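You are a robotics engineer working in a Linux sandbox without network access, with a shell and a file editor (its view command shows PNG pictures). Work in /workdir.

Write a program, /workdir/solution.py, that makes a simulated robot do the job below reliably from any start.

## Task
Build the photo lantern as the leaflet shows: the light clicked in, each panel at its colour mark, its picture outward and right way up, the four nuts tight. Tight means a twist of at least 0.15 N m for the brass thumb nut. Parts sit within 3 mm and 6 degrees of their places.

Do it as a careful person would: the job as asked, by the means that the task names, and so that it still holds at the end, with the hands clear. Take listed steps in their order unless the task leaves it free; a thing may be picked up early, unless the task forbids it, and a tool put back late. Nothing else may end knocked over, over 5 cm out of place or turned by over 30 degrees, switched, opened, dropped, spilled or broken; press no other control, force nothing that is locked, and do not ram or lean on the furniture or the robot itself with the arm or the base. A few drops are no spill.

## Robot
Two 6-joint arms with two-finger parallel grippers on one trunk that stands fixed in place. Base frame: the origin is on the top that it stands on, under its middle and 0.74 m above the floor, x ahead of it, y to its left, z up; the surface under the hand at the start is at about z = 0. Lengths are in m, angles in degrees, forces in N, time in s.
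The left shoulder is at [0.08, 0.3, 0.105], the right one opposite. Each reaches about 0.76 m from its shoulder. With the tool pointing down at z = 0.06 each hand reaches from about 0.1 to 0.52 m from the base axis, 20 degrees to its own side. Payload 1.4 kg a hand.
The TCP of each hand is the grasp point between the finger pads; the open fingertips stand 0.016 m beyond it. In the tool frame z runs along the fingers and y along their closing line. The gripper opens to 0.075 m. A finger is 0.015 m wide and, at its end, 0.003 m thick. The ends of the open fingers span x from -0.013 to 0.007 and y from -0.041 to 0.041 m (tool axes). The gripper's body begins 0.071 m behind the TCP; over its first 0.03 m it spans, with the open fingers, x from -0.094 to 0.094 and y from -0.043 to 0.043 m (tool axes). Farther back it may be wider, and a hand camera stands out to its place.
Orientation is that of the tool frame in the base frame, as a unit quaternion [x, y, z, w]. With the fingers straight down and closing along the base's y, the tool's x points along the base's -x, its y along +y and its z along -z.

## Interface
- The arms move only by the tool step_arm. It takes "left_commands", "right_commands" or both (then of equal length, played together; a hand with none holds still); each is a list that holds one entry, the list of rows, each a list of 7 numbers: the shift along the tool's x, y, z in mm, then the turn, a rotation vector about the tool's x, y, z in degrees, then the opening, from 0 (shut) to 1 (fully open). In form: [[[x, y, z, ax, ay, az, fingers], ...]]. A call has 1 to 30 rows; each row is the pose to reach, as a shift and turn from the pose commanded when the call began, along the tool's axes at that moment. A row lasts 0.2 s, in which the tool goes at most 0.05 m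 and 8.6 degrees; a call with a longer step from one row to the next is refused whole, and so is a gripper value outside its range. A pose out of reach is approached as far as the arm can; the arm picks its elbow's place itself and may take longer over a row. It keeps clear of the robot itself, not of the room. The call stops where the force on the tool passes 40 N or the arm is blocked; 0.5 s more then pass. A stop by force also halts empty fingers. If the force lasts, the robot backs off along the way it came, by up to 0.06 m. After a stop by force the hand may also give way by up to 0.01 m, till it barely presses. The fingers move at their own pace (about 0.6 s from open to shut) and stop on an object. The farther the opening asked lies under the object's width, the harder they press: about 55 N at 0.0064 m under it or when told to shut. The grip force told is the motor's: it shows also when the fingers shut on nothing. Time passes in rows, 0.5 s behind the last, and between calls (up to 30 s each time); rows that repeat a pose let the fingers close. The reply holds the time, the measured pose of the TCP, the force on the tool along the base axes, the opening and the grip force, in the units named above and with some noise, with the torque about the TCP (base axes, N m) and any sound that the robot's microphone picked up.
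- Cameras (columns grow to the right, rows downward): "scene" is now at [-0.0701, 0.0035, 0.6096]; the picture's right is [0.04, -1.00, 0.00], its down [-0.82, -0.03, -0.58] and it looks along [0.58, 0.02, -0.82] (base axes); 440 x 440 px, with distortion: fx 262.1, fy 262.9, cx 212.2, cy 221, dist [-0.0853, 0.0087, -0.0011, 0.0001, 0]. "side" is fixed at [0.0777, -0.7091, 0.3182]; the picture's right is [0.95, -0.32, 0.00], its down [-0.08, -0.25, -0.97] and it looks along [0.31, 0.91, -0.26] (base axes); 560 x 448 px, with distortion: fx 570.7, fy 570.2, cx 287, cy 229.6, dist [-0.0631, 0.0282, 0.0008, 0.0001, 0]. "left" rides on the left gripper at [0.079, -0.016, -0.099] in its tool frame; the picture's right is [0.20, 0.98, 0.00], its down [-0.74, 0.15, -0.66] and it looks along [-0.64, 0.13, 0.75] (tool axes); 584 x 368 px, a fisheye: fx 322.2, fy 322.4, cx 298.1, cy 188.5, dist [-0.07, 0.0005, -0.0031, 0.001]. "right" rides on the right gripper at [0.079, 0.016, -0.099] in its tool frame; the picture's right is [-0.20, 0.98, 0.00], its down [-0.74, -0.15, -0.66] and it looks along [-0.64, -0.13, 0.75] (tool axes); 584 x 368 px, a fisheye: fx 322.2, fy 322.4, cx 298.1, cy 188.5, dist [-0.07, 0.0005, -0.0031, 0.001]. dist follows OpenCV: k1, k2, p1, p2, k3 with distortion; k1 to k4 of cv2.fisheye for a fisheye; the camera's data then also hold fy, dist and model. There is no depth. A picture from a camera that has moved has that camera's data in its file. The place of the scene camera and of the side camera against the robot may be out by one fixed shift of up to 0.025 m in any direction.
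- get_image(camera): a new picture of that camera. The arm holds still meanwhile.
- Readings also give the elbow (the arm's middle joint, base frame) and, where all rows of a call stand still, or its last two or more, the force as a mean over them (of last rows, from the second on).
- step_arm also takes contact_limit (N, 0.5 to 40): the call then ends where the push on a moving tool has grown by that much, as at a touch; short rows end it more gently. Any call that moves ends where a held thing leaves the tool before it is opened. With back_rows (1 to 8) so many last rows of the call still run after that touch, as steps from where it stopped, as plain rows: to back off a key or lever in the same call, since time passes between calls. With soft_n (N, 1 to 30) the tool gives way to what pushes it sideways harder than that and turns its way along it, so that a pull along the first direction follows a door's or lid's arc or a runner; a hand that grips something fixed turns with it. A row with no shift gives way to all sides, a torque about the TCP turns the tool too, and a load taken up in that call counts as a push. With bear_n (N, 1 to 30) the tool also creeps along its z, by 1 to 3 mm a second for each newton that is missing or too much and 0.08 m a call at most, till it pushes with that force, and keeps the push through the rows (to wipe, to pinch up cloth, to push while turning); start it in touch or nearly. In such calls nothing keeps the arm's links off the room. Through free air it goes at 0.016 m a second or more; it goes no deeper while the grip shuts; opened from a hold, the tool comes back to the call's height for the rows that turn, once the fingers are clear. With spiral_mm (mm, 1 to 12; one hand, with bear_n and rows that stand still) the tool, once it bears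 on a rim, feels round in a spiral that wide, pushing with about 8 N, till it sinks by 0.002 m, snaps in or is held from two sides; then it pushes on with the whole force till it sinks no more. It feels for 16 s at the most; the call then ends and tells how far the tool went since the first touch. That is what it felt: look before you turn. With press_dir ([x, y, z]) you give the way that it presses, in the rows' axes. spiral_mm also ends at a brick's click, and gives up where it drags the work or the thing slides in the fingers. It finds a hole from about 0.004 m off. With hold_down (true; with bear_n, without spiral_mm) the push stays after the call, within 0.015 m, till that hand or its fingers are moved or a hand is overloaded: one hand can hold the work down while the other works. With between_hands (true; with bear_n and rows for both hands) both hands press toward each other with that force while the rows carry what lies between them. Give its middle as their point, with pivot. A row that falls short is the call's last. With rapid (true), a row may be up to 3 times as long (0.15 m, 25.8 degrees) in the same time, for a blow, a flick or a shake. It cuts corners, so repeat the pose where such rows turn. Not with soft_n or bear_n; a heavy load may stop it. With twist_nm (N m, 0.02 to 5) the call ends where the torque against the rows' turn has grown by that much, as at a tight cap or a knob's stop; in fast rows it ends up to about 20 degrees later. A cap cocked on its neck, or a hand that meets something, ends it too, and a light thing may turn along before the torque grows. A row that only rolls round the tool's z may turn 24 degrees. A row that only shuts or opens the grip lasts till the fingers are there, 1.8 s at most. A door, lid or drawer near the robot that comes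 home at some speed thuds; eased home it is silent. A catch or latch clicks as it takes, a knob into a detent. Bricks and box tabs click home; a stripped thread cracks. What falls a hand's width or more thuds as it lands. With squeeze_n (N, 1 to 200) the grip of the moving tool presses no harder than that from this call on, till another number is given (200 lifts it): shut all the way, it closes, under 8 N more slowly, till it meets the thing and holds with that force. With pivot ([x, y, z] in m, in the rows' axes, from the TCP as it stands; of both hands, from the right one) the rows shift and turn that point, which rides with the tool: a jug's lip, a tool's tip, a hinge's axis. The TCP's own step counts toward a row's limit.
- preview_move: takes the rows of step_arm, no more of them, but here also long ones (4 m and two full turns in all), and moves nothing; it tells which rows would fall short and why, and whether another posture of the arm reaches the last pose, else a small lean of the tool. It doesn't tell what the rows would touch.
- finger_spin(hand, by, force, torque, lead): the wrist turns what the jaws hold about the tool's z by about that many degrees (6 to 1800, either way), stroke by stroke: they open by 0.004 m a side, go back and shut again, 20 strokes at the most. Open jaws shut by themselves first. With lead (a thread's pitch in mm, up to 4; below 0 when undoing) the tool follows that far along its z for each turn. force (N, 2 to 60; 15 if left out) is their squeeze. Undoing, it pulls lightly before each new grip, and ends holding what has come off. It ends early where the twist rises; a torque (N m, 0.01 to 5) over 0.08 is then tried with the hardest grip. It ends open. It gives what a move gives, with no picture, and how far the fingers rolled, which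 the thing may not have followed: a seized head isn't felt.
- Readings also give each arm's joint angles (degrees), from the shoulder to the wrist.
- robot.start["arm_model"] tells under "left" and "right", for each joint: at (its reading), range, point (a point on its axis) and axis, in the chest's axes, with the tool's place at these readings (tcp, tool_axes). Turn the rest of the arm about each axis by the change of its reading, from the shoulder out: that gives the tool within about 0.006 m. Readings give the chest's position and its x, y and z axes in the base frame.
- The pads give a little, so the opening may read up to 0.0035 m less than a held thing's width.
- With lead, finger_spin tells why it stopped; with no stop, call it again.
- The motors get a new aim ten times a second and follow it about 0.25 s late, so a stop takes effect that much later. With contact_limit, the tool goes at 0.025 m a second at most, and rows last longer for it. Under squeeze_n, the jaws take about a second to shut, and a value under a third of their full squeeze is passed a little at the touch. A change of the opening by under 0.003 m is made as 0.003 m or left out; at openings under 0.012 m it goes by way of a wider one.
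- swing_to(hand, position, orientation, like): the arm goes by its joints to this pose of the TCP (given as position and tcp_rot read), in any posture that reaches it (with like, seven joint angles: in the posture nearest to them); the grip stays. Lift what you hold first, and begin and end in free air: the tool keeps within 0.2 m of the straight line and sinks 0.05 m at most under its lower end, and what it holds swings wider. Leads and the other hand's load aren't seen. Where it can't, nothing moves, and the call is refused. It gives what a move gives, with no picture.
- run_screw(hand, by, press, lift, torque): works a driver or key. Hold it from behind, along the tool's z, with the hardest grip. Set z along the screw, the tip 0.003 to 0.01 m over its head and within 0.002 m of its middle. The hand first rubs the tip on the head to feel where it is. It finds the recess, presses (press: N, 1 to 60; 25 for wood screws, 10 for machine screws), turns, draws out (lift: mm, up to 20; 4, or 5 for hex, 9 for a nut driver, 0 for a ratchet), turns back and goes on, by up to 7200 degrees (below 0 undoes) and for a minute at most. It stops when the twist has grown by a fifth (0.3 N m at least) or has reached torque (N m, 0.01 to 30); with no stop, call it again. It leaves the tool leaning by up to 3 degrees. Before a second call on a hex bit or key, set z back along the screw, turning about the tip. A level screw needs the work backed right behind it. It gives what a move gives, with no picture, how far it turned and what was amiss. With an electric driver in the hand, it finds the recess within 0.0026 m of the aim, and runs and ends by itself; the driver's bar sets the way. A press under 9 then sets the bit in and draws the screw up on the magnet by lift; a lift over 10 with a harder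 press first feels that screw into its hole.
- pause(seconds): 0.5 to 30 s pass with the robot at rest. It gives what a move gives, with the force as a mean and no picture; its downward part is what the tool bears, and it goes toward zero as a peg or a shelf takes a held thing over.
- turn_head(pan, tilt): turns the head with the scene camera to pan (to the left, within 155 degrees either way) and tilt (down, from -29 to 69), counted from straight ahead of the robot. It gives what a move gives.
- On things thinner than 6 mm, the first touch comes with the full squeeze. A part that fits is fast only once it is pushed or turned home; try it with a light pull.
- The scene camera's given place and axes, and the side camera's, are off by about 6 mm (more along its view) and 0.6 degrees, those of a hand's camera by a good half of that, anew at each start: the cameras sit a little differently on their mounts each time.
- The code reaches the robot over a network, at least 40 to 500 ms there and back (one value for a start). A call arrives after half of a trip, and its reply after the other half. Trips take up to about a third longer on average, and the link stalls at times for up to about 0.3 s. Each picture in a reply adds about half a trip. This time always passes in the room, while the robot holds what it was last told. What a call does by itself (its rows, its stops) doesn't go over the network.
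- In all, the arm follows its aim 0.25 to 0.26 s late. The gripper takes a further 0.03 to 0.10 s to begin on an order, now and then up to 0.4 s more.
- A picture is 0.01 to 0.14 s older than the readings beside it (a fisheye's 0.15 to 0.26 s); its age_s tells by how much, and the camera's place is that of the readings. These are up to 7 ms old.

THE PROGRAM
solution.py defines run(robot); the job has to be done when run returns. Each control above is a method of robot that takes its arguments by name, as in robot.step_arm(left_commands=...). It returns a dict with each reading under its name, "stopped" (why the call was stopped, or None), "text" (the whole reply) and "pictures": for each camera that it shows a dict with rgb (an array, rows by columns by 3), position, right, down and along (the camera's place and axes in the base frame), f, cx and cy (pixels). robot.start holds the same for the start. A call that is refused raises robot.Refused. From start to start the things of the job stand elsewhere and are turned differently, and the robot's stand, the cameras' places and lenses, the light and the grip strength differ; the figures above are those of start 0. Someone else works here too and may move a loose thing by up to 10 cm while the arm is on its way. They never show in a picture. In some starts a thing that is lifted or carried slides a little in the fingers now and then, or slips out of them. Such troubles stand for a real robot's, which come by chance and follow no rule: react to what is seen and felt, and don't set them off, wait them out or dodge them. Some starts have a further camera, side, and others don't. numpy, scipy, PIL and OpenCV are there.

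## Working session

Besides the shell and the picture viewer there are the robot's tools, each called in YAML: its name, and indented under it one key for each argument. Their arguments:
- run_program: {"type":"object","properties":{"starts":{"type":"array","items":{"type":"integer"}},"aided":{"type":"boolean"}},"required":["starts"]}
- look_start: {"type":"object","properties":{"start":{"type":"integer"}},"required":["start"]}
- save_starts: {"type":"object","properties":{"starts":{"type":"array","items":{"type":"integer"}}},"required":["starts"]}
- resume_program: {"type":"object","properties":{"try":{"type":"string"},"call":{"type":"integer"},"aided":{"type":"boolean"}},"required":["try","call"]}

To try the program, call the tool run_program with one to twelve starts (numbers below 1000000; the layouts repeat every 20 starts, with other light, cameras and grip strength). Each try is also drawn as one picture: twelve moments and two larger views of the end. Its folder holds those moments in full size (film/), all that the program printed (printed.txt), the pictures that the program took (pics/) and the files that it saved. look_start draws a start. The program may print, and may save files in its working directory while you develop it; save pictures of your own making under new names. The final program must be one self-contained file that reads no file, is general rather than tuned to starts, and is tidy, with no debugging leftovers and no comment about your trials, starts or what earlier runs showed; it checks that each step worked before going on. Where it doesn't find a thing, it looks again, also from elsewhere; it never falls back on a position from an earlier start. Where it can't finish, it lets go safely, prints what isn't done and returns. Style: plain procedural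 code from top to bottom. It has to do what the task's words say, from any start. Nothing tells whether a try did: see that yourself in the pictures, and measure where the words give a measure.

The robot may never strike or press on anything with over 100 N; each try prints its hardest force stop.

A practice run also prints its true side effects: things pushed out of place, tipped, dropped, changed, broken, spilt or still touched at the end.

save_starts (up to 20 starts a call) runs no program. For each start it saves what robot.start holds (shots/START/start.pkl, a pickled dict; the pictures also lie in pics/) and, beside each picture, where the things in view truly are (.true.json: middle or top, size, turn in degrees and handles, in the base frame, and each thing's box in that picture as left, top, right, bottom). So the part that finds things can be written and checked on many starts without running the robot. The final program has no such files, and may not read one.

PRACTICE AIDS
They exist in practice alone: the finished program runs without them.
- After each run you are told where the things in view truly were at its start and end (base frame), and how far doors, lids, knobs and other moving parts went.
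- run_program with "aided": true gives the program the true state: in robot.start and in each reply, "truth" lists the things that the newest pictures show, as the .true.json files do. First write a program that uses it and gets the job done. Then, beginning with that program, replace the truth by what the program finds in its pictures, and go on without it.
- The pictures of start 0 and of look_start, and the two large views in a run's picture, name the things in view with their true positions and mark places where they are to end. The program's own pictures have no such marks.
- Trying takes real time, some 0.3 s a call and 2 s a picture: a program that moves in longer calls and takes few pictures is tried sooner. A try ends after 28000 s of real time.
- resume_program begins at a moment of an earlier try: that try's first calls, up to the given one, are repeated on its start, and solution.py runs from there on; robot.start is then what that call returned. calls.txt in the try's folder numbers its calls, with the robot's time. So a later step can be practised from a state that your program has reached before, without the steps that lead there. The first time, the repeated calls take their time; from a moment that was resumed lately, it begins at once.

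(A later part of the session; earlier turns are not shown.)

```bash
cd /workdir && ls && ls src && wc -l src/*.py && cat mk.sh fk.sh
```

```text
__pycache__
ba1.py
ba2.py
ba3.py
body_pts.pkl
build.py
cal4.pkl
clean_029.py
dev.py
di.py
ds.sh
dumpat.py
dumps
e1.py
e2.py
e3.py
e4.py
e5.py
ed.py
ei.py
env.py
fake.py
fake2.py
fake3.py
fake4.py
fall
fk.sh
gw.pkl
kcal.py
kcal2.py
kcal3.py
kcal4.py
kin.py
lastpics.py
lg.py
mk.sh
par.py
pics
pv.py
replay.py
resume.pkl
runs
shots
sm.sh
solution.py
src
src_v1
src_v2
src_v3
src_v4
src_v5
src_v6
src_v7
src_v8
src_v9
start0
sv.py
t1.py
t10.py
t11.py
t12.py
t13.py
t14.py
t15.py
t16.py
t17.py
t18.py
t19.py
t2.py
t20.py
t21.py
t22.py
t23.py
t24.py
t25.py
t26.py
t27.py
t28.py
t29.py
t3.py
t30.py
t31.py
t32.py
t33.py
t34.py
t35.py
t36.py
t4.py
t40.py
t41.py
t42.py
t43.py
t44.py
t45.py
t5.py
t50.py
t51.py
t52.py
t53.py
t54.py
t55.py
t56.py
t57.py
t58.py
t59.py
t6.py
t60.py
t61.py
t62.py
t63.py
t64.py
t65.py
t66.py
t67.py
t68.py
t69.py
t7.py
t70.py
t71.py
t8.py
t80.py
t81.py
t82.py
t83.py
t84.py
t85.py
t86.py
t87.py
t88.py
t89.py
t9.py
t90.py
t91.py
tools_dump.py
tools_dump2.py
tr.py
tru.py
view
vis0.py
arm.py
dbg.py
est.py
exp1.py
exp10.py
exp11.py
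exp12.py
exp2.py
exp20.py
exp21.py
exp22.py
exp3.py
exp30.py
exp4.py
exp40.py
exp41.py
exp42.py
exp43.py
exp5.py
exp6.py
exp7.py
exp8.py
exp9.py
fallen.py
find.py
fit.py
geo.py
head.py
hold.py
job.py
motion0.py
nuts.py
plan.py
right.py
seek.py
shapes.py
steps.py
   200 src/arm.py
    49 src/dbg.py
   261 src/est.py
    27 src/exp1.py
    17 src/exp10.py
    25 src/exp11.py
     3 src/exp12.py
    23 src/exp2.py
    13 src/exp20.py
    26 src/exp21.py
    23 src/exp22.py
    40 src/exp3.py
    28 src/exp30.py
    22 src/exp4.py
    10 src/exp40.py
    33 src/exp41.py
    24 src/exp42.py
    98 src/exp43.py
    39 src/exp5.py
    18 src/exp6.py
    22 src/exp7.py
    63 src/exp8.py
    16 src/exp9.py
   173 src/fallen.py
   138 src/find.py
   302 src/fit.py
   106 src/geo.py
    10 src/head.py
   461 src/hold.py
   104 src/job.py
    75 src/motion0.py
   140 src/nuts.py
   268 src/plan.py
   127 src/right.py
   241 src/seek.py
   202 src/shapes.py
   218 src/steps.py
  3645 total
#!/bin/bash
# mk.sh file... : dev build
cd /workdir/src; cat head.py geo.py fit.py shapes.py arm.py est.py plan.py find.py seek.py fallen.py hold.py right.py steps.py nuts.py $(ls job.py 2>/dev/null) dbg.py > ../solution.py; cd ..; [ -n "$1" ] && cat "$@" >> solution.py
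true
#!/bin/bash
# fk.sh layouts...: dry runs, two at a time
export OMP_NUM_THREADS=1
printf '%s\n' "$@" | xargs -P2 -I{} sh -c "(timeout 400 python3 /workdir/fake.py {} 1 | head -2 | tr '\n' ' '; grep -E 'FAILED|grip|sweep|stand' /tmp/f{}/log.txt | sed -E 's/^\[[0-9]+\] //; s/(\.[0-9]{2})[0-9]+/\1/g; s/fingers.*//; s/grip //; s/(sweep \w+) \[ *(\S+) +(\S+) *\] \[ *(\S+).*/\1 \3 \2..\4/; s/ +/ /g' | tr '\n' '|'; echo) > /tmp/o{}.txt 2>&1"
for n in "$@"; do echo "== $n $(cat /tmp/o$n.txt)"; done
```

```bash
cd /workdir && cat src/exp43.py && cat t91.py
```

```text
# lever test
LEV=dict(gap=60,roll=6,push=5,top=68,deep=9)
def on_tiptoe(point, R, y=0.0):
    """The tool's pose, with the axes R, in which a fingertip, so far along y, presses lightly on the ground at point."""
    return pose(point + (0, 0, np.abs(R[2, :2]) @ (5.5, 2.8) - 2.5), R) @ pose(-TIP - (0, y, 0))


def hinge_of(name, k):
    """The frame on the underside of a lying panel's k-th edge, with x level toward the opposite edge."""
    T = place_of(name) @ middle_of(name) @ pose(R=rot((90 * k, 0, 0)))
    length = (PANEL_HEIGHT, 76.8)[k % 2]
    return pose(carry(T, (0, 0, length / 2)) - (0, 0, 1.5), turn(heading(-T[:3, 2]))), length


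def lever_path(name, k, side, lean):
    hinge, length = hinge_of(name, k)
    R = hinge[:3, :3] @ rot((0, LEV['roll'], 0)) @ facing(90 * side, lean)
    angles = np.linspace(0, LEV['top'], 18)
    radii = length - LEV['push'] - LEV['deep'] * np.clip((angles - 40) / (LEV['top']-40), 0, 1)
    points = [(length + 9, 0, 35), (length + 9, 0, 0), *(rot((0, -a, 0))[:, 0] * r for a, r in zip(angles, radii))]
    return [on_tiptoe(point, R, -side * LEV['gap'] / 2) for point in carry(hinge, points)]


def stop_path(name, k, yaw, lean, roll):
    hinge = hinge_of(name, k)[0]
    R = hinge[:3, :3] @ rot((0, -roll, 0)) @ hinge[:3, :3].T @ facing(yaw, lean)
    return [on_tiptoe(point, R) for point in carry(hinge, [(-14, 0, 35), (-14, 0, 0), (0, 0, 0)])]


def lever_up(name):
    """Stands a panel that lies flat up on an edge, against the other hand's fingertips, and grips it."""
    around, best = all_but_keys(fixtures(), name, *GROUND), (0.35, None)
    middle = carry(place_of(name), things[name]["shape"]["centre"])
    for hand, k, side, lean in product(HANDS, range(4), (1, -1), (20, 10, 30)):
        path = lever_path(name, k, side, lean)
        if best[0]>=1: break
        ease_of = ease_at(hand, [path[n] for n in (1, 0, 10, -1)], LEV['gap'], around, (), best[0])
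        if DBG.get("v"): print(hand,k,side,lean,round(ease_of,2),round(reach(hand,path[1])[1]),round(clearance(hand,reach(hand,path[1])[0],60,around)))
        if ease_of <= best[0]: continue
        both = {**around, **dict(enumerate(part for T in (path[0],path[-1]) for part in arm_parts(hand, reach(hand, T)[0], LEV['gap'])))}
        for stance in product(bearing(other(hand), middle) + ASIDE[::3][:4], (20, 40), (20, 35)):
            if ease_of > best[0]:
                score = min(ease_of, ease_at(other(hand), stop_path(name, k, *stance)[:2], 0, both, (), best[0]))
                best = max(best, (score, (hand, k, side, lean, stance)), key=lambda pair: pair[0])
    log("lever", best)
    if best[1] is None:
        return False
    hand, k, side, lean, stance = best[1]
    doubt = doubt_of(name, (2, 2, 0.3, 0.3, 0.3, 2))
    rest(hand, 40)
    for each, path_of, gap in ((other(hand), lambda: stop_path(name, k, *stance), 0), (hand, lambda: lever_path(name, k, side, lean), LEV['gap'])):
        travel(each, path_of()[0], gap, False)
        loosen(name, doubt)
        if not observe([each], name, doubt=doubt * 4):
            log("not seen")
        glide(each, lifted(path_of()[1], 14), 7)
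        learn_sag(each, 0.8)
        for T in path_of()[1:3]:
            glide(each, T, 3)
            log('down',each,difference(tool(each),T)[:3],arms[each]['force'],ptruth())
    path=path_of()
    for part in (path[3:6],path[6:10],path[10:14],path[14:17],path[17:]):
        follow(hand,[need(hand,T) for T in part]); look(hand); log('arc',difference(tool(hand),part[-1])[:3],arms[hand]['force'],arms[other(hand)]['force'],ptruth())
    way=hinge_of(name,k)[0][:3,0]
    T=path[-1]
    for gap in np.linspace(LEV['gap'],16,6)[1:]:
        follow(hand,[need(hand,pose(way*(LEV['gap']-gap)/2)@T)],gap)
    look(hand); log('narrow',ptruth())
    set_jaws(hand,0); look(hand); log('GAP',arms[hand]['gap'],ptruth())
    draw_off(hand,28); look(hand); log('GAP up',arms[hand]['gap'],ptruth())
    glide(other(hand),stop_path(name,k,*stance)[0],7)
    return hand
def all_but_keys(d,*n): return {k:v for k,v in d.items() if k not in n}
def ptruth(): return [((carry(from_robot(),np.array(o['centre'])*1000)).round().tolist(),o.get('tilt'),o.get('yaw')) for o in truth('panel') if (o.get('tilt') or 0)>6]
def main(robot):
    find_kit(robot); loose.extend(["light","roof",*NUTS]); read_panels(); name=PANELS[2]
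    link["before"]=(survey(name)[0],place_of(name))
    hand,G,_=choose_grip(name,[('right',grip((0,0,PANEL_HEIGHT-16),yaw,24),lifted(place_of(name),30)) for yaw in (90,-90)],20,())
    pick(hand,name,G)
    spot=np.array([-95.,-170,MAT_TOP]); spot=np.array([10.,-200,MAT_TOP]) if 0 else np.array([10.,165,MAT_TOP]); T=pose(spot,place_of(name)[:3,:3]@rot((0,22*np.sign(-place_of(name)[0,0]),0)))
    travel(hand,holding(name,lifted(T,25))); glide(hand,holding(name,lifted(T,3)),5); set_jaws(hand,60); draw_off(hand,90); del things[name]
    for v in VARIANTS:
        LEV.update(v); log('VARIANT',v)
        try:
            if not find_fallen(name): log('not found'); break
            log('TRUTH',ptruth(),six(place_of(name)@middle_of(name)))
            hand=lever_up(name)
            if not hand: break
            rest(other(hand))
            if arms[hand]['gap']>1.5:
                T=tool(hand); glide(hand,pose(T[:3,3]-(0,0,27),T[:3,:3]),5); glide(hand,pose(T[:3,3]-(0,0,27)+hinge_way(T)*22,T[:3,:3]),5)
            set_jaws(hand,75); draw_off(hand,60)
        except Failed as e:
            log('FAILED',e)
            for h in HANDS: draw_off(h,50)
        things.pop(name,None)
def hinge_way(T): return -unit(T[:3,1]*np.sign(T[2,1])*(1,1,0))
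VARIANTS=[dict(gap=60,roll=6),dict(gap=30,roll=12),dict(gap=60,roll=6,push=8),dict(gap=20,roll=20,push=5)]
import sys,time
src=open('/workdir/fake.py').read(); exec(src[:src.index("r=R();g['run']")])
r=R(); g['link']['robot']=r; globals().update({k:v for k,v in g.items() if k not in('pick','press','R')})
g['ptruth']=lambda:0
find_kit(r); read_panels(); rng=np.random.default_rng(int(sys.argv[1]))
for n,p in (('light',(115,0)),('roof',(-60,250)),('nut 0',(-50,-105)),('nut 1',(-73,-203)),('nut 2',(-65,-285))): put_loose(n,pose((*p,10)))
name=PANELS[2]
import copy; keep=copy.deepcopy((arms,belief,things,r.T,r.q,r.a))
for x,y,yaw in [(-35,165,0),(-35,165,40),(-30,-140,20),(0,120,70),(-150,0,30),(20,-130,0)]:
    c=copy.deepcopy(keep); [(d.clear(),d.update(e)) for d,e in zip((arms,belief,things,r.T,r.q,r.a),c)]; tried.clear(); open('log.txt','w')
    put_loose(name,resting(name,turn(yaw)@rot((0,90,0)),np.array([x,y,ground_at('panel',x,y)]))); t=time.time()
    try: res=lever_up(name)
    except Failed as e: res='FAILED %s'%e
    print(x,y,yaw,res,[l.strip()[:120] for l in open('log.txt') if 'lever' in l],round(time.time()-t))
```

```bash
cd /workdir && ./mk.sh && ./fk.sh 0 8 | cut -c1-600; diff -r src src_v9 | grep -c '^[<>]'; python3 build.py; wc solution.py
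```

```text
== 0 The lantern is built. time 1097 calls 713 light 1.0 left |post 1 1.0 left |post 2 1.0 left |post 0 1.0 left |post 3 1.0 left |panel 0 1.0 right |stand 1.0 [ -30. -125. 10. 0. 0. 130.14]|panel 2 1.0 right |stand 1.0 [ -30. -125. 10. 0. 0. -49.86]|panel 1 1.0 left |panel 3 1.0 right |roof 1.0 left |nut 0 1.0 right |sweep right 42. 114.69..-15.31|nut 1 1.0 right |sweep right 24. 106.86..-23.14|nut 2 1.0 right |sweep right 24. 123.69..-6.31|nut 3 1.0 right |sweep right 24. 126.33..-23.67|
== 8 The lantern is built. time 1102 calls 713 light 1.0 left |post 1 1.0 left |post 2 1.0 left |post 0 1.0 left |post 3 1.0 left |panel 0 0.75 right |stand 1.0 [ -30. -125. 10. 0. 0. 136.39]|panel 2 1.0 right |stand 1.0 [ -30. -125. 10. 0. 0. -43.61]|panel 1 1.0 left |panel 3 1.0 right |roof 1.0 left |nut 0 1.0 left |sweep left 24. 46.18..-103.82|nut 1 1.0 right |sweep right 30. 111.5..-18.5|nut 2 1.0 right |sweep right 36. 126.79..-3.21|nut 3 1.0 right |sweep right 24. 130.77..-19.23|
50
unused ['run'] twice []
2899 lines; long: []
  2898  17568 129860 solution.py
```

```bash
cd /workdir && diff -r -x 'exp*' -x __pycache__ src_v9 src
```

```text
diff -r -x 'exp*' -x __pycache__ src_v9/fallen.py src/fallen.py
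161c161,164
<         stayed = inspect(name, [lifted(place_of(name), height) for height in (0, 4, 8, 13)], 0.7)
---
>         T = place_of(name)
>         stayed = inspect(name, [lifted(T, height) for height in (0, 4, 8, 13)], 0.7)
>         if not stayed:
>             misled.append(np.r_[carry(T, (0, 0, 10))[:2], heading(T[:3, 0]), 0])
diff -r -x 'exp*' -x __pycache__ src_v9/fit.py src/fit.py
34c34
< def add_circle(shape, x, y, z, r, tint=ANY, n=20, side=BOTH):
---
> def add_circle(shape, x, y, z, r, tint=ANY, n=20, side=BOTH, undercut=0.0):
38c38
<     rows = np.c_[(x, y, z) + r * out, along, -out, np.tile((*tint, side), (n, 1))]
---
>     rows = np.c_[(x, y, z) + r * out, along, (0, 0, undercut) - out, np.tile((*tint, side), (n, 1))]
diff -r -x 'exp*' -x __pycache__ src_v9/hold.py src/hold.py
51c51,52
<     if holder(name) or (inv(from_robot()) @ place_of(name))[0, 3] > 240:
---
>     T = inv(from_robot()) @ place_of(name)
>     if holder(name) or T[0, 3] > 240 and carry(T @ G, (0, 0, -150))[0] > 170:
406c407,408
<     observe([hand], name, doubt=doubt_of(name, KINDS[kind_of(name)]["doubt"]))
---
>     if not observe([hand], name, doubt=doubt_of(name, KINDS[kind_of(name)]["doubt"])):
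>         raise Failed("the %s wasn't where it had been" % name)
411d412
<     set_jaws(hand, OPEN)
diff -r -x 'exp*' -x __pycache__ src_v9/job.py src/job.py
40a41
>     misled.clear()
diff -r -x 'exp*' -x __pycache__ src_v9/seek.py src/seek.py
4a5,6
> # The spots at which the part now in work was thought to be, and then wasn't.
> misled = []
50,51c52,54
< # The other ways in which the round parts can rest: their slope, and the height of their middle.
< RESTS = {"light": ((180, 14), (90, 22), (45, 22)), "nut": ((180, 7), (90, 11.4), (52.5, 10.9))}
---
> # The other ways in which they can rest: their slope, and the height of a point 10 mm above their foot.
> RESTS = {"roof": ((8, 19), (16, 27), (0, 28)), "light": ((180, 14), (90, 22), (45, 22), (12, 14)),
>          "nut": ((180, 7), (90, 11.4), (52.5, 10.9))}
63,66c66,67
<     lies = [pose(R=turn(yaw))]
<     if kind in RESTS:
<         lies += [pose((0, 0, height), turn(way) @ rot((0, slope, 0))) @ pose((0, 0, -10))
<                  for slope, height in RESTS[kind] for way in range(0, 360 if slope < 180 else 1, 30)]
---
>     lies = [pose((0, 0, height), turn(way) @ rot((0, slope, 0)) @ turn(yaw - way)) @ pose((0, 0, -10))
>             for slope, height in ((0, 10), *RESTS.get(kind, ())) for way in range(0, 360 if slope % 180 else 1, 30)]
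78c79
<     leaning = KINDS[kind]["flat"] and tilt_of(T) > 25 and np.abs(T[2, :3]).max() < 0.99999
---
>     leaning = tilt_of(T) > 25 and np.abs(T[2, :3]).max() < 0.99999 if KINDS[kind]["flat"] else 3 < tilt_of(T) < 25
181,182c182,185
<     """Finds the light, the roof or a nut with the head's camera, or else with the hands' from all round."""
<     kind, looked_at = kind_of(name), []
---
>     """Finds the light, the roof or a nut with the head's camera, or else with the hands' from all round.
> 
>     The spot where it was last thought to be gets another look, but not those that have misled before."""
>     kind, looked_at = kind_of(name), misled[:-1]
191c194
<         spots = [spot for spot in spots if all(np.hypot(*(spot - each)[:2]) > 10 for each in looked_at)]
---
>         spots = [spot for spot in spots + misled[-1:] if all(np.hypot(*(spot - each)[:2]) > 10 for each in looked_at)]
diff -r -x 'exp*' -x __pycache__ src_v9/shapes.py src/shapes.py
70c70
<     """Like every part, it has its origin in the middle of its foot."""
---
>     """Like every part, it has its origin in the middle of its foot, which is bevelled."""
72,73c72,73
<     add_circle(shape, 0, 0, 15.2, 21.95, ANY, 28)
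<     add_circle(shape, 0, 0, 0, 21.95, ANY, 28)
---
>     for z, r, side, undercut in ((15.2, 21.95, BOTH, 0), (0, 21.95, FAR, 0), (0, 21.95, FAR, 1), (-1.4, 20.8, NEAR, 1)):
>         add_circle(shape, 0, 0, z, r, ANY, 28, side, undercut)
75c75
<     add_circle(shape, 0, 0, 20.1, 17.5, ANY, 16, NEAR)
---
>     add_circle(shape, 0, 0, 19.5, 17.5, ANY, 16, NEAR)
77c77
<     shape["domes"].append((19.5, 17.2, 3.0))
---
>     shape["domes"].append((19.0, 17.4, 3.5))
```

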